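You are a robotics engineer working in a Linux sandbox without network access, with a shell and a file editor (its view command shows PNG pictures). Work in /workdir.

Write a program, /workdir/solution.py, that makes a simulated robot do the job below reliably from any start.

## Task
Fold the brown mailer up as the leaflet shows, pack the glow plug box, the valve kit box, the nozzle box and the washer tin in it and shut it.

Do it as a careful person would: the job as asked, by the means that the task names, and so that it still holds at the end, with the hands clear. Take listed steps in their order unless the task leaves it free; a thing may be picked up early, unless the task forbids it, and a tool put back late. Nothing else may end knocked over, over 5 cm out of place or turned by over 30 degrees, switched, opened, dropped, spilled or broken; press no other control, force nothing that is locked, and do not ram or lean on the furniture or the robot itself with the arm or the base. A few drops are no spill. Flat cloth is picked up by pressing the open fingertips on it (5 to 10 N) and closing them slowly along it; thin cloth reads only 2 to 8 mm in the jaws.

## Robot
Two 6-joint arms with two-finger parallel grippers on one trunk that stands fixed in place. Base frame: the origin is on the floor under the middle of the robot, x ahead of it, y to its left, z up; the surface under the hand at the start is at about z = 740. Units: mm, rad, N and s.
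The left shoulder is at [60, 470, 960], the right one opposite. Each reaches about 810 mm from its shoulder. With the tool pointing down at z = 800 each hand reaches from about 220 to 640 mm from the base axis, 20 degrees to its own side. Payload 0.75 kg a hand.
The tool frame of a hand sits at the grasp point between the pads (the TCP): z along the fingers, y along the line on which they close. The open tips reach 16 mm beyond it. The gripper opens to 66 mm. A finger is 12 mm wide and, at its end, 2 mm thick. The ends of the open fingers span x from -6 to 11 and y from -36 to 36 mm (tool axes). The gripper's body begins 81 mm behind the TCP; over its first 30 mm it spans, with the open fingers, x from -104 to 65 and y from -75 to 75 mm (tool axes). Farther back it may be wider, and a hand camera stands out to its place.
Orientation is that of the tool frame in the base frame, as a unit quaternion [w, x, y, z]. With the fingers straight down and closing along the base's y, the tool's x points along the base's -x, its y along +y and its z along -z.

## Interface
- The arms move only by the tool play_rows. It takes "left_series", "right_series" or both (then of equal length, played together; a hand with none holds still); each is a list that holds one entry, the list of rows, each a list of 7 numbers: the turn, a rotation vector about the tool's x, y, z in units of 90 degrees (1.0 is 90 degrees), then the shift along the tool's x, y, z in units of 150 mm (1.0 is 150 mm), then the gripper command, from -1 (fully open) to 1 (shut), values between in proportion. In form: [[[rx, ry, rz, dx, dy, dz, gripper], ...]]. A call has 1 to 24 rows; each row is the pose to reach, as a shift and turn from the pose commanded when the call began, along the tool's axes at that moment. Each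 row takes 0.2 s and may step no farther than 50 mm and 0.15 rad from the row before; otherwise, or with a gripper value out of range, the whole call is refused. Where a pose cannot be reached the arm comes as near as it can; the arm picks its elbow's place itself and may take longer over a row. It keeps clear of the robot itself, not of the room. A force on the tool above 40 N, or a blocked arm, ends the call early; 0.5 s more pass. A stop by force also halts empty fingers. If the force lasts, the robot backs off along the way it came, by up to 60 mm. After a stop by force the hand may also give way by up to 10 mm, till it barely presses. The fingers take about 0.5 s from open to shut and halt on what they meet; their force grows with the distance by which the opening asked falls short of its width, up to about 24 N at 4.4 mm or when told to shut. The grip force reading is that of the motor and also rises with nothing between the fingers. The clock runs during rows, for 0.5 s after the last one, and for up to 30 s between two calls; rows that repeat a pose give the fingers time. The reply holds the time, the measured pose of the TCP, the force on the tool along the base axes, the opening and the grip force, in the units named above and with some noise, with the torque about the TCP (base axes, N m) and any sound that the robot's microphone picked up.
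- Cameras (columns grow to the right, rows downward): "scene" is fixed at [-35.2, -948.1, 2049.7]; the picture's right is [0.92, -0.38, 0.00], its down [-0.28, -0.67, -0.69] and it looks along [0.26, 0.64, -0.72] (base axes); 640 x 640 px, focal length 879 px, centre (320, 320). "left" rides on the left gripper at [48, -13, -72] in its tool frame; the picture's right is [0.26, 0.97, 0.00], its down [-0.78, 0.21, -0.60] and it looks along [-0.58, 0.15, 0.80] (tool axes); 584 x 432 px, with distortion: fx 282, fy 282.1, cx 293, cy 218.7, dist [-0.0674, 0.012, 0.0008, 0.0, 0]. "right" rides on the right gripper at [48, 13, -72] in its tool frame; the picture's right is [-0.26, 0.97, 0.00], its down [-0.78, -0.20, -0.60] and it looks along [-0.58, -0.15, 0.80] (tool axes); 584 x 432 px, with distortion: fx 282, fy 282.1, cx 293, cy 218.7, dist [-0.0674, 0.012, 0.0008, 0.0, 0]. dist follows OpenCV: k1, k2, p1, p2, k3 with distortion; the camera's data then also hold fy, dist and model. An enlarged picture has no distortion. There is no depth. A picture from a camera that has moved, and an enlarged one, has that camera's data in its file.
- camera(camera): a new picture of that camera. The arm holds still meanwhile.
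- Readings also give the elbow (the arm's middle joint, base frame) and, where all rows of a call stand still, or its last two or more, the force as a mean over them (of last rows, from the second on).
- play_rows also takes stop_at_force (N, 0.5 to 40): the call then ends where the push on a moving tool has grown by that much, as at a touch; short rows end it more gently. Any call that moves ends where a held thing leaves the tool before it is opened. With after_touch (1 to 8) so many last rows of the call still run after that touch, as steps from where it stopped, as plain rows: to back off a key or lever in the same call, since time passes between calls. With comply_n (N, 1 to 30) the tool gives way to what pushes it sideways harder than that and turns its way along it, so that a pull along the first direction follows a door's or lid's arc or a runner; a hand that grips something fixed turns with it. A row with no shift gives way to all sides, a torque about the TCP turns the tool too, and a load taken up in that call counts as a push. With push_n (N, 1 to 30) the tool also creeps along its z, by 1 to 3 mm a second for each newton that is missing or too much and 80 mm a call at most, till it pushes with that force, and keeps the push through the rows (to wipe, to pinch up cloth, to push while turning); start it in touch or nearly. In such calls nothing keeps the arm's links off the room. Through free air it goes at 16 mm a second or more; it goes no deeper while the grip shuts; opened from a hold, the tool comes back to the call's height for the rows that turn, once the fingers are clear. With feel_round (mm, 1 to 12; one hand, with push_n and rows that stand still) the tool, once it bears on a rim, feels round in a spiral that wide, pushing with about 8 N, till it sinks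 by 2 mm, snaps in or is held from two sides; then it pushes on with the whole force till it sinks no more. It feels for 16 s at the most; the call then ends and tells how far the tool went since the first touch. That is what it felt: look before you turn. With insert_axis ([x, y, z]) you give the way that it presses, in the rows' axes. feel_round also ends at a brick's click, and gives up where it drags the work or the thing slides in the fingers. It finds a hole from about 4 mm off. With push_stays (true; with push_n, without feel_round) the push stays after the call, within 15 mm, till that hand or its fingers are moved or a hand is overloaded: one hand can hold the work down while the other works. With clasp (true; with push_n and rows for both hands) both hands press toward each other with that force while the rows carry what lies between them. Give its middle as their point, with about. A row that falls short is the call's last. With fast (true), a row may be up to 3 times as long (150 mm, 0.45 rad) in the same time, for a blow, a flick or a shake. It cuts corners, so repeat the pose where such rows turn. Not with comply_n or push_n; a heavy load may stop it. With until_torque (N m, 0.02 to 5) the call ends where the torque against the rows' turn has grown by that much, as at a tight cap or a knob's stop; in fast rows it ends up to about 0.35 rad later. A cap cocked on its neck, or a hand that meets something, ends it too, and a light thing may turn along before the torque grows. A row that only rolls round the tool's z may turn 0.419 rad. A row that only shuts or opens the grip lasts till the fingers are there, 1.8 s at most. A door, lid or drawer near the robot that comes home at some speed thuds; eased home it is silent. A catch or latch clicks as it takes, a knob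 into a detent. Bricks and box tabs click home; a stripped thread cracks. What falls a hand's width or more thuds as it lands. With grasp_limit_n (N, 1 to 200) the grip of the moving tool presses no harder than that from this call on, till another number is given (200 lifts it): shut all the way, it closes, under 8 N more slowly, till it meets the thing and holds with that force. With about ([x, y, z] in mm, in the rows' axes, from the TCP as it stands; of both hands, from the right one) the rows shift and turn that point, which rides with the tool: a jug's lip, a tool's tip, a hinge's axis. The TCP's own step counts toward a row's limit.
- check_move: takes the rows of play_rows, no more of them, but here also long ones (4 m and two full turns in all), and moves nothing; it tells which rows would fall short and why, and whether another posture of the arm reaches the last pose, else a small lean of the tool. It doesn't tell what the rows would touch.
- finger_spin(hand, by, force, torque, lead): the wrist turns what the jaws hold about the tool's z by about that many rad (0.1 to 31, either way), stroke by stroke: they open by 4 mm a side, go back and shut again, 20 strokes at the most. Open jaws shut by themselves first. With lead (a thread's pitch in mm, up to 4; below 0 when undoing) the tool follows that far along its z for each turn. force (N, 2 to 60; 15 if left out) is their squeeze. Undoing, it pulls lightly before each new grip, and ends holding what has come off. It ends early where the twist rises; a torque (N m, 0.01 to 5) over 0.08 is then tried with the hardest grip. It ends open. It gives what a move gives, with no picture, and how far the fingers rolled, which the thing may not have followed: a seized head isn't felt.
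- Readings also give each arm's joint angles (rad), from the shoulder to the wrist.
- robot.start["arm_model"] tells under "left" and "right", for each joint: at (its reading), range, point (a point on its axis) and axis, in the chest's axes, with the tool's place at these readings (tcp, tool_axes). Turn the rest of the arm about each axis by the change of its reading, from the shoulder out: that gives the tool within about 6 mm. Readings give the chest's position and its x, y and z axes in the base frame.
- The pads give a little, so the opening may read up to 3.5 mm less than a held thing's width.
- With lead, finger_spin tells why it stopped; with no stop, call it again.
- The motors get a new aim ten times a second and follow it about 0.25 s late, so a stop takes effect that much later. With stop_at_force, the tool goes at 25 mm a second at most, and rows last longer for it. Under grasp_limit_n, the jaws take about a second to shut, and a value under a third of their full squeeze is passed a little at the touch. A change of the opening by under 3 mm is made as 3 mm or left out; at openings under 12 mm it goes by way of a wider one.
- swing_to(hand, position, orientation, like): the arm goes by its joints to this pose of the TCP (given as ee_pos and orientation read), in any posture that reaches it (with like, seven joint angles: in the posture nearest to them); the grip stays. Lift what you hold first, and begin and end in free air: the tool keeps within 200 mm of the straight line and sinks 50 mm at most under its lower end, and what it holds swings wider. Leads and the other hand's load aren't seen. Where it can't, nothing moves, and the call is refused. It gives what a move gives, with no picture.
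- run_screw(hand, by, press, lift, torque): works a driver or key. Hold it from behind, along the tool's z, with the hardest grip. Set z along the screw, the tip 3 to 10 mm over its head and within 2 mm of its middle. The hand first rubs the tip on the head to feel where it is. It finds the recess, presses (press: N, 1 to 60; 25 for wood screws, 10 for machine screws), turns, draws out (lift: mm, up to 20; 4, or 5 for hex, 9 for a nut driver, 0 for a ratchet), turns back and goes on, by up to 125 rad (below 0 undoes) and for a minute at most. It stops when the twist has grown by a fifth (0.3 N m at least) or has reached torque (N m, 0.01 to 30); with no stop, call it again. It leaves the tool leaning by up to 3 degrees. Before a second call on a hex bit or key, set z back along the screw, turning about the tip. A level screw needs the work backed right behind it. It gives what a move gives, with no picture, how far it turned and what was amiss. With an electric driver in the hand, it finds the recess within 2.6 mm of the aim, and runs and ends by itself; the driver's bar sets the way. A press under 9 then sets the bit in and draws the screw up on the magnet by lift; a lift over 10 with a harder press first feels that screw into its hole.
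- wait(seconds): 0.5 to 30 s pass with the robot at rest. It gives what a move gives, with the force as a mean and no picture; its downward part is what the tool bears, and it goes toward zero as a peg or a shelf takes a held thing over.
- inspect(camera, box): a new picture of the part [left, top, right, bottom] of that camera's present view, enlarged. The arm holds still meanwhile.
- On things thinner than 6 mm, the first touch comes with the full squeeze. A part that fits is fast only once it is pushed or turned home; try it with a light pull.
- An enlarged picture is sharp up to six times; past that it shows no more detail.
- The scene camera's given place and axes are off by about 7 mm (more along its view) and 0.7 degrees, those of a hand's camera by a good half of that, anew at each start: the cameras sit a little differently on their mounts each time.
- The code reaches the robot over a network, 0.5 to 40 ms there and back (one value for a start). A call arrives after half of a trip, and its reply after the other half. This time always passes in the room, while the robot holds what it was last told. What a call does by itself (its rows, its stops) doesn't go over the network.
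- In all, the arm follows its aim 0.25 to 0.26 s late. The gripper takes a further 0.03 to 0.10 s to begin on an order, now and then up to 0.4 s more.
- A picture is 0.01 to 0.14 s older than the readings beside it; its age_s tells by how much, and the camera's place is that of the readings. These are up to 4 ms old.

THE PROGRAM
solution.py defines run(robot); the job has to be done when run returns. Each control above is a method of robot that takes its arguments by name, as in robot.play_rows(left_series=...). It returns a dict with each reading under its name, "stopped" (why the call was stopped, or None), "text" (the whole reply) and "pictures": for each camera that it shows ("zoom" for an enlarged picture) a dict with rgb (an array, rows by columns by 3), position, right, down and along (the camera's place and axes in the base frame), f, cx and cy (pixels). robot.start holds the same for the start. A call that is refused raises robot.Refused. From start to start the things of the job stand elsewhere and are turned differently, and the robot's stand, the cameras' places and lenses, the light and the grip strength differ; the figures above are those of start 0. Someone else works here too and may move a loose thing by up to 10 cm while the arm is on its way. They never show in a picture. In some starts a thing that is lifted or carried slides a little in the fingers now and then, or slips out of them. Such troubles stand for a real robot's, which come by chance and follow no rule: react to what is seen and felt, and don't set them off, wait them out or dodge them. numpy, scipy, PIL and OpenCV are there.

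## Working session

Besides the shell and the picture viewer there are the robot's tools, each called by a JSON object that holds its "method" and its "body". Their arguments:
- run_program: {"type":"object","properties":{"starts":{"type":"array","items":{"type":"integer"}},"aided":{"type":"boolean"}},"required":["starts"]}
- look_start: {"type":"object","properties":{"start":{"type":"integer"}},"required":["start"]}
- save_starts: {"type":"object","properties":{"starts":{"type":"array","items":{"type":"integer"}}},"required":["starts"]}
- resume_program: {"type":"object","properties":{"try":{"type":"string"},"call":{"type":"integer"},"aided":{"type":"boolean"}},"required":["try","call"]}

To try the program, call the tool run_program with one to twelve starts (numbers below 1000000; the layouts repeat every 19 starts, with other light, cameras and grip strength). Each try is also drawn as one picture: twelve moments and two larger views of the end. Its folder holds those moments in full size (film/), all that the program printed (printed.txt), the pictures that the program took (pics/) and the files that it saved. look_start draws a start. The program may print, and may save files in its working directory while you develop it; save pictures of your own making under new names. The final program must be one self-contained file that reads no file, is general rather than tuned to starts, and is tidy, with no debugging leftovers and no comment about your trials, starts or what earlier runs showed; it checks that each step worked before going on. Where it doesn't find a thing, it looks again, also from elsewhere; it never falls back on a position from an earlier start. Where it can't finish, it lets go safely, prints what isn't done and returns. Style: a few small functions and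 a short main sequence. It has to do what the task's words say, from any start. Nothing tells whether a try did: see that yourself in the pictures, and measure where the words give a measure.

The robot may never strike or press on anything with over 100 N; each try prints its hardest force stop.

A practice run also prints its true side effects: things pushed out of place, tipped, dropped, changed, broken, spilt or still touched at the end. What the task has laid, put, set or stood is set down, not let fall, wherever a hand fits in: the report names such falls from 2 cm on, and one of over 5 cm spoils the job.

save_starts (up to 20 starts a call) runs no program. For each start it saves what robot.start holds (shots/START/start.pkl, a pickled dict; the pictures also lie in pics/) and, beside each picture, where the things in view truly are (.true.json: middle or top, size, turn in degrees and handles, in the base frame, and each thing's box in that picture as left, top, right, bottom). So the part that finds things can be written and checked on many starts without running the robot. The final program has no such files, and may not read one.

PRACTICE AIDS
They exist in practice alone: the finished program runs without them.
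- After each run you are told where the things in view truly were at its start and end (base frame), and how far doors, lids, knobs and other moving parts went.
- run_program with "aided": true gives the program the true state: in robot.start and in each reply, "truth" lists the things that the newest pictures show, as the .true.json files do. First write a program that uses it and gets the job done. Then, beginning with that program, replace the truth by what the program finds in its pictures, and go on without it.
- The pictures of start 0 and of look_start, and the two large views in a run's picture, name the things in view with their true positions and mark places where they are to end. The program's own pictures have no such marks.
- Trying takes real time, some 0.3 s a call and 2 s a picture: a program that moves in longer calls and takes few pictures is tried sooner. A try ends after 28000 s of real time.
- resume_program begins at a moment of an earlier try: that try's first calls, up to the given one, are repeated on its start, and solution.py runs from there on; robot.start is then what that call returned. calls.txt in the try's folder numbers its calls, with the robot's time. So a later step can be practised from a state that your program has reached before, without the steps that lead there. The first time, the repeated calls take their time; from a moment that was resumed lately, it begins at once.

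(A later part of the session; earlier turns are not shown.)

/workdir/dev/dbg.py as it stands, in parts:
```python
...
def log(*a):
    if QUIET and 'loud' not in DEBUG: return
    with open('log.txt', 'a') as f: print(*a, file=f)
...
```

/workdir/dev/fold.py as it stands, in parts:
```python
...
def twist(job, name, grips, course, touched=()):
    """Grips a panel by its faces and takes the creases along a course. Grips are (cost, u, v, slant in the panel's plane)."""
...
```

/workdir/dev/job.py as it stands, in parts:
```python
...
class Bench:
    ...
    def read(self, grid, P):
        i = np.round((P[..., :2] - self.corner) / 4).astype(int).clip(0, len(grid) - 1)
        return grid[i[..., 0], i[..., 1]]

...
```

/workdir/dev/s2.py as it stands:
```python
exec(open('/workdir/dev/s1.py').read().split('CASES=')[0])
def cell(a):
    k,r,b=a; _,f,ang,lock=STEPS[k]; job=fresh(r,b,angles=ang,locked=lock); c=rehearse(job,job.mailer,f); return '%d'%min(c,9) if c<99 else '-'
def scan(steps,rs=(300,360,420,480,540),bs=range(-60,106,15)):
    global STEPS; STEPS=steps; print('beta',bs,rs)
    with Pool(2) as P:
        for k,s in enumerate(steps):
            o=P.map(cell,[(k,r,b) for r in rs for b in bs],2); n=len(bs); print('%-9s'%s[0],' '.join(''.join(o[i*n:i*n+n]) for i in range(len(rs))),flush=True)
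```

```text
truly, at the end (base frame, mm): brown mailer middle [459.0, 308.0, 742.0], turned -104.0 degrees; glow plug box middle [524.0, -11.0, 762.0], turned -74.0 degrees; brown mailer inside top [463.0, 307.0, 743.0], turned -104.0 degrees; valve kit box middle [454.0, 4.0, 761.0], turned -74.0 degrees; washer tin middle [407.0, -82.0, 761.0], turned -77.0 degrees; brown mailer left front ear middle [431.0, 432.0, 769.0], turned to -0.7 degrees (shut 90.0, open 0.0); brown mailer front wall middle [403.0, 322.0, 770.0], turned to 83.8 degrees (shut 90.0, open 0.0); brown mailer left outer wall middle [489.0, 427.0, 742.0], turned to 0.0 degrees (shut 90.0, open 0.0); brown mailer left wall top middle [497.0, 458.0, 742.0], turned to -0.0 degrees (shut 90.0, open 0.0); brown mailer left inner wall middle [505.0, 489.0, 742.0], turned to 0.0 degrees (shut 90.0, open 0.0); brown mailer right front ear middle [375.0, 212.0, 769.0], turned to -0.7 degrees (shut 90.0, open 0.0); orange t-shirt middle [293.0, 709.0, 783.0], its own corners (two of the hem, then the upper outer ends) [[176.0, 690.0, 749.0], [329.0, 732.0, 745.0], [214.0, 579.0, 756.0], [203.0, 777.0, 749.0]], the middle of its top edge [431.0, 660.0, 746.0], 14% lying open; blue cloth middle [408.0, -232.0, 758.0], its own corners [[521.0, -182.0, 751.0], [491.0, -266.0, 741.0], [310.0, -231.0, 741.0], [400.0, -141.0, 748.0]], 26% lying open; laundry tray middle [301.0, 703.0, 762.0], turned -81.0 degrees; brown mailer left back ear middle [566.0, 398.0, 742.0], turned to 0.1 degrees (shut 90.0, open 0.0); brown mailer right outer wall middle [428.0, 189.0, 742.0], turned to 0.0 degrees (shut 90.0, open 0.0)
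truly, parts that move: brown mailer back wall turns from 90 (shut) to 0 (open) degrees: -0 at the start, -0 to -0 on the way, -0 at the end; brown mailer lid turns from 90 (shut) to 0 (open) degrees: -0 at the start, -0 to -0 on the way, 0 at the end; brown mailer left back ear turns from 90 (shut) to 0 (open) degrees: 0 at the start, 0 to 0.1 on the way, 0.1 at the end; brown mailer left lid wing turns from 90 (shut) to 0 (open) degrees: 0 at the start, 0 to 0 on the way, 0 at the end; brown mailer right back ear turns from 90 (shut) to 0 (open) degrees: 0 at the start, 0 to 0.1 on the way, 0.1 at the end; brown mailer right lid wing turns from 90 (shut) to 0 (open) degrees: 0 at the start, 0 to 0.1 on the way, 0.1 at the end; brown mailer tuck flap turns from 90 (shut) to 0 (open) degrees: -0 at the start, -0 to -0 on the way, 0 at the end; brown mailer left outer wall turns from 90 (shut) to 0 (open) degrees: -0 at the start, -0 to 0.1 on the way, 0 at the end
Not done: fold up the front wall, fold up the back wall, fold the left side, fold the left wing, fold the right side, fold the right wing, find the things, pack the things, shut the lid. The reason: the front panel does not stay folded.

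start 15: the program ran to its end; ended at 627 s after 264 calls; force stops 0; side effects: none; picture: runs/086_start15/film.png
truly, at the start (base frame, mm): brown mailer middle [375.0, 359.0, 741.0], turned -67.0 degrees; glow plug box middle [571.0, 43.0, 762.0], turned -77.0 degrees; brown mailer inside top [379.0, 360.0, 743.0], turned -67.0 degrees; valve kit box middle [502.0, 61.0, 761.0], turned -77.0 degrees; nozzle box middle [387.0, 49.0, 762.0], turned -83.0 degrees; washer tin middle [450.0, -21.0, 761.0], turned -80.0 degrees; brown mailer back wall middle [451.0, 392.0, 741.0], turned to -0.0 degrees (shut 90.0, open 0.0); brown mailer left back ear middle [405.0, 495.0, 741.0], turned to 0.0 degrees (shut 90.0, open 0.0); brown mailer lid middle [526.0, 424.0, 741.0], turned to -0.0 degrees (shut 90.0, open 0.0); brown mailer left lid wing middle [486.0, 519.0, 741.0], turned to 0.0 degrees (shut 90.0, open 0.0); brown mailer left outer wall middle [326.0, 471.0, 741.0], turned to -0.0 degrees (shut 90.0, open 0.0); brown mailer left wall top middle [314.0, 501.0, 741.0], turned to 0.0 degrees (shut 90.0, open 0.0); brown mailer right back ear middle [495.0, 287.0, 741.0], turned to 0.0 degrees (shut 90.0, open 0.0); brown mailer front wall middle [299.0, 326.0, 741.0], turned to 0.0 degrees (shut 90.0, open 0.0); brown mailer left inner wall middle [301.0, 530.0, 741.0], turned to 0.0 degrees (shut 90.0, open 0.0); brown mailer right lid wing middle [568.0, 329.0, 741.0], turned to 0.0 degrees (shut 90.0, open 0.0)
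truly, at the end (base frame, mm): brown mailer middle [253.0, 312.0, 741.0], turned -80.0 degrees; glow plug box middle [570.0, 41.0, 762.0], turned -77.0 degrees; brown mailer inside top [257.0, 313.0, 743.0], turned -80.0 degrees; valve kit box middle [502.0, 59.0, 761.0], turned -77.0 degrees; nozzle box middle [387.0, 47.0, 762.0], turned -83.0 degrees; washer tin middle [450.0, -23.0, 761.0], turned -80.0 degrees; brown mailer left lid wing middle [367.0, 437.0, 820.0], turned to 1.3 degrees (shut 90.0, open 0.0); brown mailer tuck flap middle [438.0, 345.0, 874.0], turned to 0.1 degrees (shut 90.0, open 0.0); brown mailer lid middle [384.0, 335.0, 819.0], turned to 0.8 degrees (shut 90.0, open 0.0); brown mailer left back ear middle [299.0, 432.0, 770.0], turned to 31.1 degrees (shut 90.0, open 0.0); brown mailer left front ear middle [180.0, 415.0, 769.0], turned to 1.7 degrees (shut 90.0, open 0.0); brown mailer back wall middle [327.0, 325.0, 762.0], turned to 44.1 degrees (shut 90.0, open 0.0); brown mailer left inner wall middle [222.0, 492.0, 756.0], turned to 29.6 degrees (shut 90.0, open 0.0); brown mailer left outer wall middle [232.0, 433.0, 742.0], turned to 0.0 degrees (shut 90.0, open 0.0); brown mailer left wall top middle [227.0, 465.0, 742.0], turned to 1.0 degrees (shut 90.0, open 0.0); brown mailer right lid wing middle [402.0, 234.0, 819.0], turned to 0.1 degrees (shut 90.0, open 0.0)
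truly, parts that move: brown mailer back wall turns from 90 (shut) to 0 (open) degrees: -0 at the start, -2.2 to 89 on the way, 44.1 at the end; brown mailer left back ear turns from 90 (shut) to 0 (open) degrees: 0 at the start, 0 to 78.6 on the way, 31.1 at the end; brown mailer lid turns from 90 (shut) to 0 (open) degrees: -0 at the start, -0 to 1.6 on the way, 0.8 at the end; brown mailer left lid wing turns from 90 (shut) to 0 (open) degrees: 0 at the start, 0 to 1.4 on the way, 1.3 at the end; brown mailer left outer wall turns from 90 (shut) to 0 (open) degrees: -0 at the start, -0.1 to 0.7 on the way, 0 at the end; brown mailer left wall top turns from 90 (shut) to 0 (open) degrees: 0 at the start, -0.1 to 6.1 on the way, 1 at the end; brown mailer right back ear turns from 90 (shut) to 0 (open) degrees: 0 at the start, 0 to 0.1 on the way, 0.1 at the end; brown mailer front wall turns from 90 (shut) to 0 (open) degrees: 0 at the start, 0 to 146 on the way, 87 at the end
Not done: fold the left side, fold the left wing, fold the right side, fold the right wing, find the things, pack the things, shut the lid. The reason: the left hand was stopped (out of reach).

start 19: the program ran to its end; ended at 754 s after 294 calls; force stops 0; side effects: none; picture: runs/086_start19/film.png
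truly, at the start (base frame, mm): brown mailer middle [368.0, 226.0, 741.0], turned -86.0 degrees; glow plug box middle [544.0, -130.0, 762.0], turned -83.0 degrees; brown mailer inside top [372.0, 227.0, 743.0], turned -86.0 degrees; valve kit box middle [478.0, -105.0, 761.0], turned -83.0 degrees; nozzle box middle [362.0, -106.0, 762.0], turned -89.0 degrees; washer tin middle [418.0, -182.0, 761.0], turned -86.0 degrees; brown mailer right front ear middle [294.0, 108.0, 741.0], turned to -0.0 degrees (shut 90.0, open 0.0); brown mailer right outer wall middle [376.0, 104.0, 741.0], turned to -0.0 degrees (shut 90.0, open 0.0); brown mailer right wall top middle [378.0, 72.0, 741.0], turned to 0.0 degrees (shut 90.0, open 0.0); brown mailer front wall middle [285.0, 221.0, 741.0], turned to 0.0 degrees (shut 90.0, open 0.0); brown mailer right inner wall middle [380.0, 40.0, 741.0], turned to 0.0 degrees (shut 90.0, open 0.0); spares board middle [452.0, -137.0, 746.0], turned -86.0 degrees; brown mailer right back ear middle [456.0, 118.0, 741.0], turned to 0.0 degrees (shut 90.0, open 0.0); brown mailer back wall middle [451.0, 232.0, 741.0], turned to -0.0 degrees (shut 90.0, open 0.0); brown mailer left front ear middle [279.0, 335.0, 741.0], turned to -0.0 degrees (shut 90.0, open 0.0); brown mailer right lid wing middle [539.0, 134.0, 741.0], turned to 0.0 degrees (shut 90.0, open 0.0)
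truly, at the end (base frame, mm): brown mailer middle [264.0, 171.0, 741.0], turned -73.0 degrees; glow plug box middle [544.0, -131.0, 762.0], turned -83.0 degrees; brown mailer inside top [268.0, 173.0, 743.0], turned -73.0 degrees; valve kit box middle [478.0, -106.0, 761.0], turned -83.0 degrees; nozzle box middle [362.0, -106.0, 762.0], turned -89.0 degrees; washer tin middle [418.0, -182.0, 761.0], turned -86.0 degrees; brown mailer left lid wing middle [352.0, 306.0, 828.0], turned to 1.2 degrees (shut 90.0, open 0.0); brown mailer tuck flap middle [428.0, 221.0, 889.0], turned to 0.7 degrees (shut 90.0, open 0.0); brown mailer left back ear middle [292.0, 295.0, 771.0], turned to 30.5 degrees (shut 90.0, open 0.0); orange t-shirt middle [367.0, 603.0, 783.0], its own corners (two of the hem, then the upper outer ends) [[249.0, 595.0, 749.0], [405.0, 622.0, 745.0], [277.0, 481.0, 756.0], [284.0, 678.0, 749.0]], the middle of its top edge [500.0, 541.0, 746.0], 14% lying open; blue cloth middle [396.0, -345.0, 758.0], its own corners [[513.0, -305.0, 751.0], [476.0, -386.0, 741.0], [299.0, -335.0, 741.0], [396.0, -254.0, 748.0]], 26% lying open; brown mailer left inner wall middle [211.0, 347.0, 754.0], turned to 25.1 degrees (shut 90.0, open 0.0); brown mailer lid middle [382.0, 207.0, 828.0], turned to 0.8 degrees (shut 90.0, open 0.0); brown mailer left wall top middle [219.0, 320.0, 742.0], turned to 0.5 degrees (shut 90.0, open 0.0); laundry tray middle [375.0, 596.0, 762.0], turned -86.0 degrees; brown mailer left outer wall middle [229.0, 289.0, 741.0], turned to -0.0 degrees (shut 90.0, open 0.0)
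truly, parts that move: brown mailer right front ear turns from 90 (shut) to 0 (open) degrees: -0 at the start, -10 to 1.4 on the way, -0.7 at the end; brown mailer right outer wall turns from 90 (shut) to 0 (open) degrees: -0 at the start, -0.3 to 2.4 on the way, 0.1 at the end; brown mailer right wall top turns from 90 (shut) to 0 (open) degrees: 0 at the start, -0.4 to 8.1 on the way, -0 at the end; brown mailer front wall turns from 90 (shut) to 0 (open) degrees: 0 at the start, 0 to 141.2 on the way, 84 at the end; brown mailer right inner wall turns from 90 (shut) to 0 (open) degrees: 0 at the start, -0.2 to 9.1 on the way, 0 at the end; brown mailer right back ear turns from 90 (shut) to 0 (open) degrees: 0 at the start, 0 to 1.8 on the way, 1.2 at the end; brown mailer back wall turns from 90 (shut) to 0 (open) degrees: -0 at the start, -0.6 to 95.9 on the way, 50.8 at the end; brown mailer left front ear turns from 90 (shut) to 0 (open) degrees: -0 at the start, -10 to 9.7 on the way, 8.7 at the end
Not done: fold the left side, fold the left wing, fold the right side, fold the right wing, find the things, pack the things, shut the lid. The reason: the mailer could not be made out.
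```

```bash
cd /workdir/dev; cat > lg.sh <<'E'
#!/bin/bash
# lg.sh run_start width [from-pattern]
d=$(ls -d /workdir/runs/${1:-*} | tail -1); sed -E 's/ +/ /g; s/\[ /[/g; s/\.0([ ,)])/\1/g; s/\. / /g; s/([0-9]\.[0-9]{2})[0-9]+/\1/g; s/\[Failed\(.*//' $d/log.txt | sed -n "/${3:-.}/,\$p" | cut -c1-${2:-150}
E
for s in 1 6 3; do echo "== $s"; ./lg.sh 086_start$s 110 | grep -E "^(cal|miss|lens|offset)" | awk 'NR==7||NR==8||NR>=15'; done; grep -h offset /workdir/runs/086*/log.txt; cat /tmp/s5.out
```

```text
== 1
cal 0.85 [383.2 160.7 740 ] 26.6 4 [-4.9 -7.3 10.9 45.5 26.7 77.5]
lens [-1.5 -2.4 -2.1]
cal 0.96 [417.2 156.5 740 ] 26.5 4 [4.1 3.2 -3.7 -17.9 -99.8 -39 ]
lens [-1.7 -1 5.2]
== 6
cal 0.93 [358 220.1 740 ] 19.7 3.5 [0.3 -0.4 -1.6 61.2 42.5 -16.5]
lens [-2.5 -1.9 5.3]
cal 0.96 [389.5 213.2 740 ] 20.6 4.9 [-4.9 -0.9 -1 -14.7 -40.6 -36.3]
lens [5.8 -1 -5.3]
== 3
cal 0.9 [407.4 206.8 740 ] 21.1 2.2 [-0.2 2 -1.1 -26 8.8 58.1]
lens [-0.9 3.5 -3.8]
cal 0.94 [406.3 205.6 740 ] 20.8 3.6 [-1.8 -6 2 46.5 -27.4 41.3]
lens [-0.8 -0.3 -0.9]
offset [-1.1 -1.2 0 ]
offset [ 11. -20.   0.]
offset [ 6.5 -0.2  0. ]
offset [2.  9.9 0. ]
offset [-13.7  -7.    0. ]
offset [-20.7  -3.5   0. ]
offset [-1.1 -1.2  0. ]
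offset [ 9.6 -3.6  0. ]
offset [-1.1  3.   0. ]
beta range(-70, 91, 10) (320, 360, 400, 440, 480, 520)
L56-30/95 -------301002---- ----------3001--- ----------30003-- -----------3000-1 ------------33--- -----------------
L56-30/80 ------31000001--- --------2000001-- ---------20000--- ----------2000--- -----------000--- -----------30----
L56-56/95 ----------------- ----------------- ----------------- ----------------- ----------------- -----------------
L70-30/95 ------3300003---- --------3000----- ---------33------ ----------------- ----------------- -----------------
L70-50/95 ------5--55------ ---------55------ ----------------- ----------------- ----------------- -----------------
L75-75/95 ----------------- ----------------- ----------------- ---------------55 -------------1124 --------------111
L90-90/95 1---------------- ------------44--- ------------44445 -------------2342 --------------000 ---------------00
L45-15/95 --------22222---- ---------22223--- ----------222235- -----------222235 -----------222223 ------------22223
R56-30/95 ----------------- ----------------- ----------------- ----------------- ----------------- -----------------
R70-50/95 ---------------31 ----------------- ----------------- ----------------- ----------------- -----------------
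```

```bash
cd /workdir/dev; ./lg.sh 086_start3 170 "mark cal" | head -14; echo ======; ./lg.sh 086_start2 130 "mark cal" | head -42
```

```text
== mark cal 33 39.6
here [406.3 205.6 740 ] 21 -0.29 [0.2 0.2] []
choose 0.19 [50, -40, 90, 0]
@33
go [0 0.] 0 16
look 0.97 95 [0.1 1.5 0.8] 0.2
lifter [0.3 0.5 8.3]
lifter [0.3 -7.1 4.5]
 TXT 41 53.8 ['stopped in row 2 (left hand): the force on the tool passed its limit at 48 N (the readings are from after the stop); the commanded pose is now the measured
FAILED the left hand was stopped (stopped in row 2 (left hand): the force on the tool passed its limit at 48 N (the readings are from after the stop); the commanded pose 
@43
go [0 0.] 0 15
@45
go [0 0.] 0 17
======
== mark cal 34 37.8
here [432.8 217.6 740 ] 22 -0.21 [0.3 0.3] []
choose 0.28 [50, -40, 90, 0]
@34
go [0 0.] 0 16
look 0.91 88 [-0.6 0.4 0.8] -0.1
lifter [-0.7 0.5 3.3]
lifter [-0.7 -2.1 0.2]
 #43 FW=52
 #44 FW=22
@45
go [0 0.] 0 13
gauge front 18 41.8 22.4
look 0.96 217 [3 -0.6 -2 ] -0.0
choose 0.53 [50, -40, 90, 0]
@47
go [0.1 -0 ] 0.5 14
look 0.94 90 [-2.3 -0.2 2.2] -0.1
 #54 FW=67 x=441
 #55 FW=33
@56
go [0 0.] 0.1 14
gauge front 33 44.7 32.8
look 0.95 249 [7.2 -0.9 -1.3] -0.0
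== mark s1 58 None
here [439.9 219 740 ] 21 0.78 [1.3 0.4] []
@58
go [0 0.] 0 12
@60
go [0 0.] 0 3
thread 2.61 [(1.1, 39, -162, -111), (1.4, 39, -162, -111)]
@62
go [0 0.] 0 27
look 0.92 160 [-1.4 1.9 1.7] -0.4
thread 3.81 [(0.9, 40, 179, 174), (0.9, 40, 179, -171), (0.4, 50, 179, -171), (0, 50, 179, -171), (0, 50, 159, 159), (0, 50, 159, 
@67
go [0.1 -0 ] 0.4 24
look 0.84 123 [-0.5 0.1 -1.6] -0.0
 #72 RIW=8 RWT=8 FW=60 ROW=2 x=468 z=790 yaw=15 tilt=19
 #73 x=472
 #75 RIW=4 RWT=3 FW=38 ROW=0 BW=3 y=237 z=760 tilt=7
 #76 FW=34
```

```bash
cd /workdir/dev; for s in 19 15; do echo "=== $s"; ./lg.sh 086_start$s 120 "mark s1" | grep -Ev "^(go|way|there|lifter|@)" | sed '/mark s3/q' | cut -c1-100; done
```

```text
=== 19
== mark s1 67 None
here [391.7 190.2 740 ] 5 0.18 [0.4 0.7] []
thread 0.73 [(0.1, 28, -104, -65), (0.5, 28, -104, -65)]
look 0.9 216 [-0.4 -0.2 0.5] 0.5
thread 6.07 [(1, 28, -165, 160), (1.5, 14, -140, 175), (0.9, 14, 175, -170), (0.5, 28, -165, 175), (
look 0.72 144 [0.6 -0.6 -0.7] -0.5
 #79 RIW=9 RWT=8 FW=61 x=428 y=187 z=788 yaw=-2 tilt=18
 #80 RIW=7 ROW=2 x=440 z=783 yaw=-6 tilt=16
 #82 RIW=3 RWT=2 ROW=1 FW=39 BW=2 y=192 z=756 tilt=6
gauge front 42 24.3 38.5
look 0.45 105 [39.5 -7.8 -0.5] -10.7
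thread 3.22 [(0.9, 28, -175, -159), (1.1, 28, -175, -159), (0.4, 40, -174, -174), (0, 50, -174, 171)
look 0.21 26 [-0.5 4.8 1.2] -0.1
FAILED the mailer is not where it was
 #90 L=2
 #92 RIW=-0 RWT=-0 BW=1 x=424 z=741 tilt=0
gauge front 39 32.3 38.3
look 0.91 204 [-15.3 0.3 1.8] -0.2
here [416.8 186.9 740 ] -6 -0.00 [0.3 0.5] []
thread 0.54 [(0.1, 28, -92, -54), (0.3, 28, -92, -54)]
look 0.92 177 [-0.3 0.3 0 ] 0.3
thread 4.59 [(0.8, 27, -174, 171), (1.7, 27, -154, -174), (0.8, 27, -174, -174), (0.2, 39, -174, 171
look 0.66 125 [-2.5 1.3 0.7] -1.1
 #107 RIW=8 RWT=8 ROW=2 FW=66 x=453 y=178 z=786 yaw=-14 tilt=18
 #108 x=457
 #110 RIW=4 RWT=4 FW=38 BW=3 y=182 z=765 tilt=9
gauge front 99 -0.4 38.5
look 0.27 46 [37.4 -4.3 -3.2] -8.5
gauge front 84 21.1 38.5
look 0.23 52 [-0.9 14.6 -1.3] -6.5
gauge front 87 5.2 38.5
look 0.22 47 [4.3 -48.1 -1 ] 11.7
gauge front 60 -0.6 38.5
look 0.31 112 [31.5 -4.8 -1.7] -15.3
gauge front 84 16.7 38.5
look 0.26 36 [-1.6 -12.6 -1 ] 2.1
FAILED the mailer could not be made out
 #127 RIW=-0 RWT=-0 ROW=0 BW=-0 L=0 x=429 z=742 yaw=-19 tilt=0
gauge front 36 42.2 38.2
look 0.93 208 [6.8 -10.6 -2.5] -12.1
here [419.7 177.5 740 ] -19 -0.00 [0.4 0.5] []
thread 0.77 [(0.2, 28, -81, 169), (0.4, 28, -81, 154)]
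look 0.97 118 [2.4 2.9 -0.4] -0.2
thread 4.98 [(1, 28, -140, -161), (1.8, 28, -120, -161), (0.9, 28, -140, -161), (0.3, 40, -140, -161
look 0.93 103 [-0.6 -3.2 1.1] -0.3
 #141 ROW=2 FW=91 RBE=2 BW=4 x=466 y=166 z=745 yaw=-30 tilt=2
 #143 RIW=2 RWT=1 ROW=-0 FW=53 z=749
gauge front 45 16.3 53.1
look 0.5 103 [40.4 1.7 0.6] -11.2
thread 2.58 [(0.6, 50, 131, -14), (0.8, 50, 131, 1), (0.4, 50, 131, 1), (0.2, 50, 131, 1), (0, 50, 1
look 0.86 44 [4.8 -0.1 0.2] -0.9
 #152 RWT=-0 LFE=-4 FW=140 RFE=-4 BW=5 x=475 y=161 z=741 yaw=-32 tilt=0
 #153 LFE=-10 RFE=-10
 #154 LFE=-1 FW=84 RFE=-1
gauge front 87 5.7 84.0
look 0.59 150 [3.1 -3.4 -2.6] -1.0
== mark s2 157 None
here [464.8 157.6 740 ] -33 inf [1.2 1.2] 
 #158 L=4
 #160 RIW=0 BW=2 L=2 x=469 yaw=-34
choose 0.33 [34, 0, 0, -1]
look 0.66 42 [-6.3 -0.9 2.4] -1.8
gripped 1.7
 #168 BW=-0 x=431 y=170 yaw=-26
 #169 x=385 y=176 yaw=-15
 #170 x=340 y=184 yaw=-3
 #171 x=317 yaw=3
look 0.82 169 [0.7 3.2 0.1] -0.9
choose 0.21 [50, 7, -90, 0]
look 0.89 77 [1.4 -3.5 0.1] 0.5
 #184 y=187
 #185 LBE=15 L=0 y=178
gauge back earL 15 7.6 15.8
look 0.87 206 [-2.4 -8.2 -0.5] -0.7
choose 0.33 [50, 7, -90, 0]
look 0.92 90 [1.4 -2.3 0.2] 0.3
 #196 LBE=74
 #197 LBE=36
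gauge back earL 36 8.6 35.9
look 0.87 211 [0.1 1.3 0.4] -0.1
thread 0.48 [(0.1, 28, -82, 163), (0.3, 28, -82, 148)]
look 0.86 92 [0.9 3.3 -1.3] -0.2
choose 0.82 [18, -6, -35, 1]
look 0.82 121 [-1.4 -0.1 -0.2] 0.1
 #211 LBE=46
 #212 LBE=56
gripped 1.7
 #213 LBE=53 BW=33
 #214 LBE=38
 #215 LBE=30
gauge back 45 8.7 33.4
look 0.81 185 [2.3 -2.9 2.5] -0.4
choose 1.29 [44, 0, -90, 0]
look 0.97 36 [-1.5 -0.2 -1.5] -0.2
 #230 LIW=45 LWT=3
 #231 LIW=18 LWT=1
gauge innerL 21 14.9 18.2
look 0.64 226 [0.7 -2.3 2 ] 0.3
choose 1.25 [44, -4, -90, 0]
look 0.88 38 [-0.8 2.2 -2.5] -0.3
 #241 LIW=58 LWT=7
 #242 LIW=27 LWT=1
gauge innerL 30 21.2 26.6
look 0.82 198 [-0.3 0.7 -0.5] 0.1
thread 5.71 [(1.4, 40, 58, 28), (1.5, 50, 58, 43), (0.9, 62, 58, 43), (0.7, 62, 58, 43), (0.2, 62, 3
look 0.65 74 [-1.1 1.4 0.7] -0.2
 #249 BW=43
 #250 BW=95 x=303 yaw=6
 #251 BW=84 x=282 y=175 yaw=12
 #253 BW=47
gauge back 48 22.7 47.4
look 0.8 160 [-34.5 -2.7 0.7] 10.8
thread 2.61 [(0.8, 50, 48, 108), (0.8, 50, 48, 108), (0.3, 62, 48, 108), (0.1, 62, 28, 78), (0, 62, 
look 0.91 42 [-0.4 0.9 0.4] -0.2
 #261 BW=96 x=261 y=170 yaw=18
 #262 x=258 yaw=20
 #264 BW=51 z=744
 #266 FW=91
gauge back 99 -0.4 51.4
look 0.38 80 [-25.6 -1.6 -0.8] 7.4
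gauge back 105 -2.3 51.4
look 0.26 62 [-24.9 2.8 -0.8] 7.4
gauge back 120 5.8 51.4
look 0.55 172 [-23.4 2.6 -0.8] 7.7
== mark s3 273 None
=== 15
== mark s1 57 None
here [384.8 376.1 740 ] 26 inf [99.1] 
choose 3.84 [34, 30, 15, 1]
look 0.96 73 [-0.2 -2.4 0.2] -0.2
 #66 x=410 y=370 yaw=26
 #67 FW=44 x=413 y=366
gripped 5.5
 #68 FW=35 x=437 y=326 yaw=-8
 TXT 69 111 ['stopped in row 2 (left hand): the held thing left the tool; the commanded pose is now 
 #69 FW=29 x=444 way=-23
 #73 FW=26
 TXT 74 118.4 ["left hand out of reach, approached as far as the arm can: row 2 (row 2: the arm woul
 TXT 75 119.4 ["left hand out of reach, approached as far as the arm can: row 2 (row 2: the arm woul
look 0.98 237 [25.4 17.4 -1 ] 14.0
thread 100.61 [(1, 40, -134, 51), (99.6, 40, -134, 51)]
FAILED the right hand cannot press on the mailer
gauge front 21 13.9 26.0
look 0.92 213 [0.3 1.5 -1.6] 0.0
here [451.2 342.8 740 ] -6 inf [50.3] 
choose 0.2 [12, 0, 180]
look 0.96 101 [-0 0.3 1.1] 0.2
 #92 x=380
look 0.93 225 [25.4 5.3 1.9] -1.4
thread 1.15 [(0.4, 40, -113, 142), (0.7, 40, -113, 142)]
look 0.95 90 [-2.3 2.5 0.3] -2.7
thread 7.44 [(1.5, 28, -90, -5), (1.7, 28, -70, -5), (1.3, 28, -90, -5), (1, 28, -90, -5), (0.6, 28,
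look 0.98 62 [1.8 -2.7 -0.9] 2.4
 #106 FW=94 x=419 y=316 yaw=-20
 #108 FW=55
gauge front 63 2.6 54.8
look 0.86 109 [40.8 -1 0.2] -10.8
thread 2.94 [(0.8, 50, 119, -177), (0.8, 50, 119, -162), (0.5, 50, 119, -162), (0.3, 50, 119, -162),
look 0.76 198 [3.5 -0.5 -0.6] -0.3
 #116 LFE=-6 FW=141 RFE=-6
 #117 LFE=-22 FW=146 RFE=-22
 #118 LFE=-9 FW=87 RFE=-9
gauge front 99 -0.4 86.9
look 0.72 142 [-0.8 0.4 1.3] -0.5
gauge front 90 -0.1 86.9
look 0.74 176 [0.5 -2.1 -1.2] 0.1
gauge front 87 1 86.9
look 0.76 138 [-0 2 0.7] -0.0
== mark s2 126 None
here [428.4 331.1 740 ] -19 inf [0.2 0.2] 
choose 0.55 [34, 0, 0, -1]
look 0.94 46 [-0.6 -0.1 0.3] 0.1
 #138 FW=82
gripped 1.9
 #139 x=378 yaw=-15
 #140 x=333 y=313 yaw=-9
 #141 x=316 yaw=-7
look 0.78 185 [-2.4 0.4 0.8] 0.2
choose 0.13 [50, 7, -90, 0]
look 0.93 81 [2.2 -0.2 0.5] 0.4
 #156 LBE=61
 #157 LBE=27
 #158 x=313
gauge back earL 24 11.8 27.3
look 0.86 226 [-2.8 1 -1.3] -0.5
choose 0.24 [50, 7, -90, 0]
look 1 103 [0.4 -1.6 0.8] 0.2
 #166 LBE=35
 #167 LBE=79
 #168 LBE=38
gauge back earL 36 13.6 38.2
look 0.86 211 [-1.5 2.7 -0.3] -0.6
thread 0.92 [(0.3, 40, -75, -10), (0.6, 40, -75, -25)]
look 0.65 80 [1.6 0.9 3.6] -1.5
choose 2.17 [18, -6, -40, 1]
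look 0.68 106 [-1.6 -0.9 -2.5] 1.4
 #183 LBE=46
 #184 LBE=56
gripped 1.9
 #185 BW=34
 #186 LBE=39
 #187 LBE=31
gauge back 45 20.2 34.5
look 0.81 157 [-0 0.3 0.2] -0.2
choose 1.06 [44, 0, -90, 0]
look 0.97 33 [0.5 -1.6 -1.7] -0.1
 #201 LWT=2 LIW=47
 #202 LWT=-0 LIW=20
gauge innerL 18 12.3 20.2
look 0.78 142 [-0.2 1.1 1.6] 0.3
choose 1.13 [44, 0, -90, 0]
look 0.97 35 [-0 -1.4 -2.2] -0.3
 #212 LWT=6 LIW=64
 #213 LWT=1 LIW=30
gauge innerL 33 23.3 30.0
look 0.73 183 [-1.1 1.3 0.9] 0.6
thread 5.98 [(1.4, 28, 85, -10), (1.6, 40, 85, 5), (1.2, 50, 85, 5), (0.7, 62, 65, -10), (0.2, 62, 6
 #217 BW=45
look 0.76 146 [2.1 -0.7 1.6] -0.2
 #221 BW=79 x=290 yaw=0
 #222 x=276 yaw=4
 #223 L=2
 #224 BW=45
gauge back 45 18.8 45.0
look 0.7 154 [-39.1 -2.4 -0.3] 10.7
thread 4.28 [(1, 40, 54, 100), (1.1, 50, 54, 100), (0.5, 62, 34, 100), (0.5, 75, 35, 100), (0.1, 62,
look 0.65 35 [-1 -0.3 0.4] -0.2
 #233 BW=85 x=250 y=310 yaw=11
 #234 FW=100 BW=89 x=243 yaw=13
 #236 BW=45
gauge back 96 -1 44.8
look 0.23 53 [-11.3 16.6 -1.3] 3.2
gauge back 66 -0.4 44.8
look 0.23 20 [62.9 -28.8 -1.2] -4.5
 #245 LFE=13
gauge back 120 -3.7 44.8
look 0.35 55 [-15.2 4.3 -1.3] 4.4
gauge back 111 -2.6 44.8
look 0.26 54 [-17.5 2.3 -0.8] 5.0
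gauge back 111 4.1 44.8
look 0.51 143 [-27.3 -23.5 -2.5] 9.9
== mark s3 252 None
```

```bash
cd /workdir/dev; for s in 7 13 4; do echo "=== $s"; ./lg.sh 086_start$s 120 "mark s1" | grep -Ev "^(go|way|there|lifter|@)" | head -14 | cut -c1-70; done; echo; ./lg.sh 086_start4 120 "mark s2" | grep -Ev "^(go|way|there|lifter|@|look|choose)" | cut -c1-64 | sed -n '8,$p' | head -75 | paste - - | column -t -s$'\t'
```

```text
=== 7
== mark s1 68 None
here [444.6 229.3 740 ] 38 inf [50.8] 
choose 1.91 [34, 30, 15, -1]
look 0.82 81 [-1 -1.8 0.2] 0.2
 #74 x=458 y=248 z=744 yaw=42 tilt=2
 #75 FW=70 x=455 y=235 z=741 yaw=38 tilt=0
gripped 2.8
 #76 x=430 y=202 yaw=20
 #77 x=422 y=190 yaw=14
 #79 FW=38 x=419 y=187 yaw=12
 TXT 80 135.1 ["left hand out of reach, approached as far as the arm c
look 0.84 189 [10.2 5.9 -0.1] 1.2
thread 1.12 [(0.2, 28, -111, -86), (0.8, 28, -111, -86)]
look 0.94 189 [0.9 -1.6 3.3] 0.7
=== 13
== mark s1 67 None
here [357.1 312.8 740 ] 13 0.36 [0.8 0.9] 
thread 1.61 [(0.6, 40, -132, -88), (0.9, 40, -132, -88)]
look 0.9 189 [-2.2 2.3 0.6] 0.9
thread 8.79 [(1.7, 14, 31, -73), (1.9, 14, 31, -73), (1.6, 14, 31, -73
look 1 43 [-0.3 0.8 1.1] -1.0
gauge front 36 25.2 34.3
look 0.8 179 [-0.3 -0.1 -1.1] 0.0
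thread 8.37 [(1.7, 14, 33, -73), (1.8, 14, 33, -73), (1.5, 14, 33, -88
look 1 43 [-0.8 1.3 1.2] -0.0
gauge front 36 30.8 34.4
look 0.87 186 [0.4 -2.3 -1.5] 0.0
thread 8.7 [(1.7, 14, 34, -73), (1.9, 14, 34, -73), (1.5, 14, 34, -88)
look 0.98 42 [0.4 0.4 1.3] -0.0
=== 4
== mark s1 57 None
here [390.4 334.8 740 ] 24 inf [50.9] 
choose 3.76 [34, 30, 15, -1]
look 0.94 91 [-0.6 -0.2 0.5] 0.1
 #65 x=412 y=345 z=744 tilt=2
 #66 FW=44 z=741 tilt=0
gripped 6.5
 #67 FW=38 y=307
 #68 y=288
 #70 FW=26 x=406 y=283 yaw=20
 TXT 71 109.3 ["left hand out of reach, approached as far as the arm c
look 0.81 193 [29.9 -2.6 1 ] -0.3
thread 7.89 [(1.2, 50, -160, -140), (6.5, 50, -160, -125)]
look 0.89 100 [1.4 0.4 0.7] -0.3
bash: column: command not found
```

```bash
cd /workdir/dev; cat > s8.py <<'E'
exec(open('/workdir/dev/s2.py').read())
def tw(a0,top): return ('%d-%d'%(a0,top),lambda j:twist(j,'front',[(abs(s)/60+abs(v)/100,30,v,s) for s in range(-40,41,10) for v in (0,)],{'front':(a0,top,70)}),{'front':34},[])
scan([tw(40,110),tw(40,125),tw(40,138),tw(75,138)],rs=(340,400,460,520),bs=range(-60,91,15))
E
time python3 s8.py
```

```text
beta range(-60, 91, 15) (340, 400, 460, 520)
40-110    0015------- 00115-----3 000125---30 000355--401
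40-125    0015------- 00115-----3 000135---30 11-5-5---01
40-138    0015------- 00015-----3 01--------0 1--------11
75-138    00013-----2 000002--510 0001-100000 05-----5000
real	0m15.321s
user	0m28.974s
sys	0m0.207s
```

```bash
cd /workdir/dev; grep -h "out of reach" /workdir/runs/086*/log.txt | grep TXT | sed -E 's/.*arm can: //; s/row[s]? [0-9, ]+//g' | cut -c1-150 | sort | uniq -c | sort -rn | head -5;  ./lg.sh 086_start4 120 "mark s2" | grep -Ev "^(go|way|there|lifter|@|look|choose)" | cut -c1-58 | sed -n '14,$p' | head -64 | paste -sd'|' 
```

```text
      1 (: the arm would meet the robot's body; short by 9.0 mm and 0.157 rad)"] None
      1 (: the arm would meet the robot's body; short by 3.0 mm and 0.0 rad)"] None
      1 (: the arm would meet the robot's body; short by 18.0 mm and 0.0 rad)"] None
      1 (: the arm would meet the robot's body; short by 14.0 mm and 0.0 rad)"] None
      1 (: the arm would meet the robot's body; short by 12.0 mm and 0.017 rad)"] None
 #147 LBE=33| #149 LBE=30|gauge back 39 33.9 26.8| #162 LWT=2 LIW=46| #163 LWT=-0 LIW=19|gauge innerL 18 20.1 19.2| #174 LIW=64| #175 LIW=32| #177 BW=38|gauge innerL 33 23.3 31.6|thread 7.23 [(1.7, 40, 102, -3), (1.8, 40, 102, -3), (1.4,| #183 BW=86 L=3 x=404 yaw=21| #184 LLW=2 x=384 y=276 yaw=27| #186 BW=44 L=1|gauge back 45 10.7 44.5|thread 4.53 [(1.1, 41, 53, 93), (1.2, 51, 53, 108), (0.6, | #196 BW=84 x=359 y=263 yaw=35| #197 x=355| #199 BW=45|gauge back 120 -0.9 45.2|gauge back 123 -11.2 45.2|gauge back 66 0.4 45.2|gauge back 39 0.4 45.2|== mark s3 210 None|here [359.9 261.8 740 ] 37 inf [1.5 2 ] | #223 FW=82|gripped 2.0| #224 x=382 y=270 yaw=4| #225 x=403 y=277 yaw=-19|thread 0.89 [(0.3, 28, -101, 124), (0.5, 28, -101, 124)]|thread 5.32 [(0.6, 40, 99, -131), (0.7, 40, 99, -131), (0.| #242 LBE=39|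 #245 LBE=35| #246 LBE=14 ROW=2 z=745 tilt=2| #247 LIW=29 LBE=29 ROW=0 z=742 tilt=0| #248 BW=36|gauge back earL 99 -0.3 28.8|gauge back earL 75 -0.3 28.8|gauge back earL 108 -0.5 28.8|gauge back earL 90 -5.3 28.8|gauge back earL 66 -0.6 28.8|thread 3.3 [(0.2, 40, 160, -175), (1, 40, 140, 170), (0.3,| #263 LFE=93| #264 LFE=156 FW=79| #266 LFE=89|gauge front earL 87 1 89.2|gauge front earL 87 11.1 89.2| #275 LOW=6 LWT=6 LIW=48| #276 LWT=8 LIW=54|gripped 2.0| #277 LOW=32 LBE=36 ROW=2 z=746 tilt=3| #278 LOW=85 LWT=3 LIW=32 z=743 tilt=1| #279 LOW=90| #281 LOW=46 LWT=1 LBE=50 ROW=0| #287 LOW=54 LBE=58| #288 LOW=62 LWT=-2 LIW=11 LBE=66|gripped 2.9| #289 LOW=53 LWT=32 LIW=15 LBE=57 x=406| #290 LOW=28 LWT=83 LIW=10 LBE=48| #291 LOW=49 LWT=66 LBE=54| #292 LOW=53 LWT=63 LBE=57| #294 LOW=43 LWT=44 LIW=20 LBE=48|thread 1.58 [(0.3, 50, 120, -175), (0.4, 50, 120, -160), (|thread 0.89 [(0.2, 62, 140, -175), (0, 62, 140, -175), (0,
```

```bash
cd /workdir/runs; for r in 043 047 055 064 068 073 075 076 078 080 085; do echo -n "$r: "; grep -h "^look" $r*/log.txt | awk '{printf "%s/%s ", $2, $3}'; echo; done | sed 's/0\././g' | cut -c1-200; cd ../dev; cat ov.py; grep -E "^(@|gauge front)" ../runs/086_start15/log.txt | paste -sd' ' | cut -c1-400
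```

```text
043: .84/129 .9/73 
047: .81/108 .98/61 .59/57 .52/67 
055: .88/73 .86/166 .8/64 .79/55 .74/111 
064: .76/214 .68/52 .7/100 
068: .56/121 .85/51 .2/12 .76/147 .25/15 .55/33 .72/170 .12/7 
073: 1.0/40 .84/199 .68/69 .67/151 .94/58 .74/210 .62/89 .65/221 .94/64 .74/118 .59/82 .22/29 
075: .56/79 .53/73 
076: .6/41 .69/222 .46/38 
078: .74/237 .13/4 .33/42 .41/36 .43/31 .63/143 .71/102 .2/86 .57/234 
080: .54/105 .66/325 .54/49 .54/32 .0/0 
085: .7/347 .87/109 
import sys,glob,cv2,numpy as np
d=sorted(glob.glob('/workdir/runs/'+(sys.argv[1] if sys.argv[1]!='last' else '')+'*'))[-1] if not sys.argv[1].startswith('/') else sys.argv[1]
fs=sorted(glob.glob(d+'/ov_*.jpg')); cols=int(sys.argv[2]); s=float(sys.argv[3])
if len(sys.argv)>4: fs=[fs[int(i)] for i in sys.argv[4].split(',')]
ims=[cv2.putText(cv2.resize(cv2.imread(f),(int(584*s),int(432*s)),interpolation=cv2.INTER_AREA),f.split('ov_')[1][:-4],(3,14),0,.5,(0,255,255)) for f in fs]
while len(ims)%cols: ims.append(ims[0]*0)
cv2.imwrite('/workdir/pics/m.png',np.vstack([np.hstack(ims[i:i+cols]) for i in range(0,len(ims),cols)])); print(len(fs))
@33 @44 gauge front 18.0 39.2 18.1 @46 @55 gauge front 36.0 47.8 34.2 @57 @59 @61 @76 @78 @81 gauge front 21.0 13.9 26.0 @84 @87 @93 @95 @97 @102 @109 gauge front 63.0 2.6 54.8 @111 @119 gauge front 99.0 -0.4 86.9 @122 gauge front 90.0 -0.1 86.9 @124 gauge front 87.0 1.0 86.9 @126 @130 @133 @144 @146 @158 @160 @169 @171 @173 @178 @190 @192 @203 @205 @214 @216 @225 @228 @237 @240 @243 @246 @248 @25
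```

```bash
cd /workdir/dev; cat > ov.py <<'E'
# ov.py run cols scale call,call,...
import sys,glob,cv2,numpy as np
d=sorted(glob.glob('/workdir/runs/'+(sys.argv[1] if sys.argv[1]!='last' else '*')))[-1]
fs=sorted(glob.glob(d+'/ov_*.jpg')); cols=int(sys.argv[2]); s=float(sys.argv[3]); num=lambda f:int(f.split('ov_')[1][:-4])
if len(sys.argv)>4: fs=[min(fs,key=lambda f:abs(num(f)-int(i))) for i in sys.argv[4].split(',')]
ims=[cv2.putText(cv2.resize(cv2.imread(f),(int(584*s),int(432*s)),interpolation=cv2.INTER_AREA),f.split('ov_')[1][:-4],(3,14),0,.5,(0,255,255)) for f in fs]
while len(ims)%cols: ims.append(ims[0]*0)
cv2.imwrite('/workdir/pics/m.png',np.vstack([np.hstack(ims[i:i+cols]) for i in range(0,len(ims),cols)])); print([num(f) for f in fs])
E
python3 ov.py 086_start15 3 0.85 122,124,126; ls ../runs/086_start15/pics | grep png | sed -n '28,36p' | paste -sd' '; grep -n camera ../runs/086_start15/calls.txt | sed -n '25,27p' | cut -c1-120
```

```text
[122, 124, 126]
125_right.png 130_left.png 138_left.png 142_left.png 151_left.png 154_left.png 156_left.png 167_left.png 179_left.png
100:100 176.9 s camera
104:104 187.5 s camera
111:111 215.9 s camera
```

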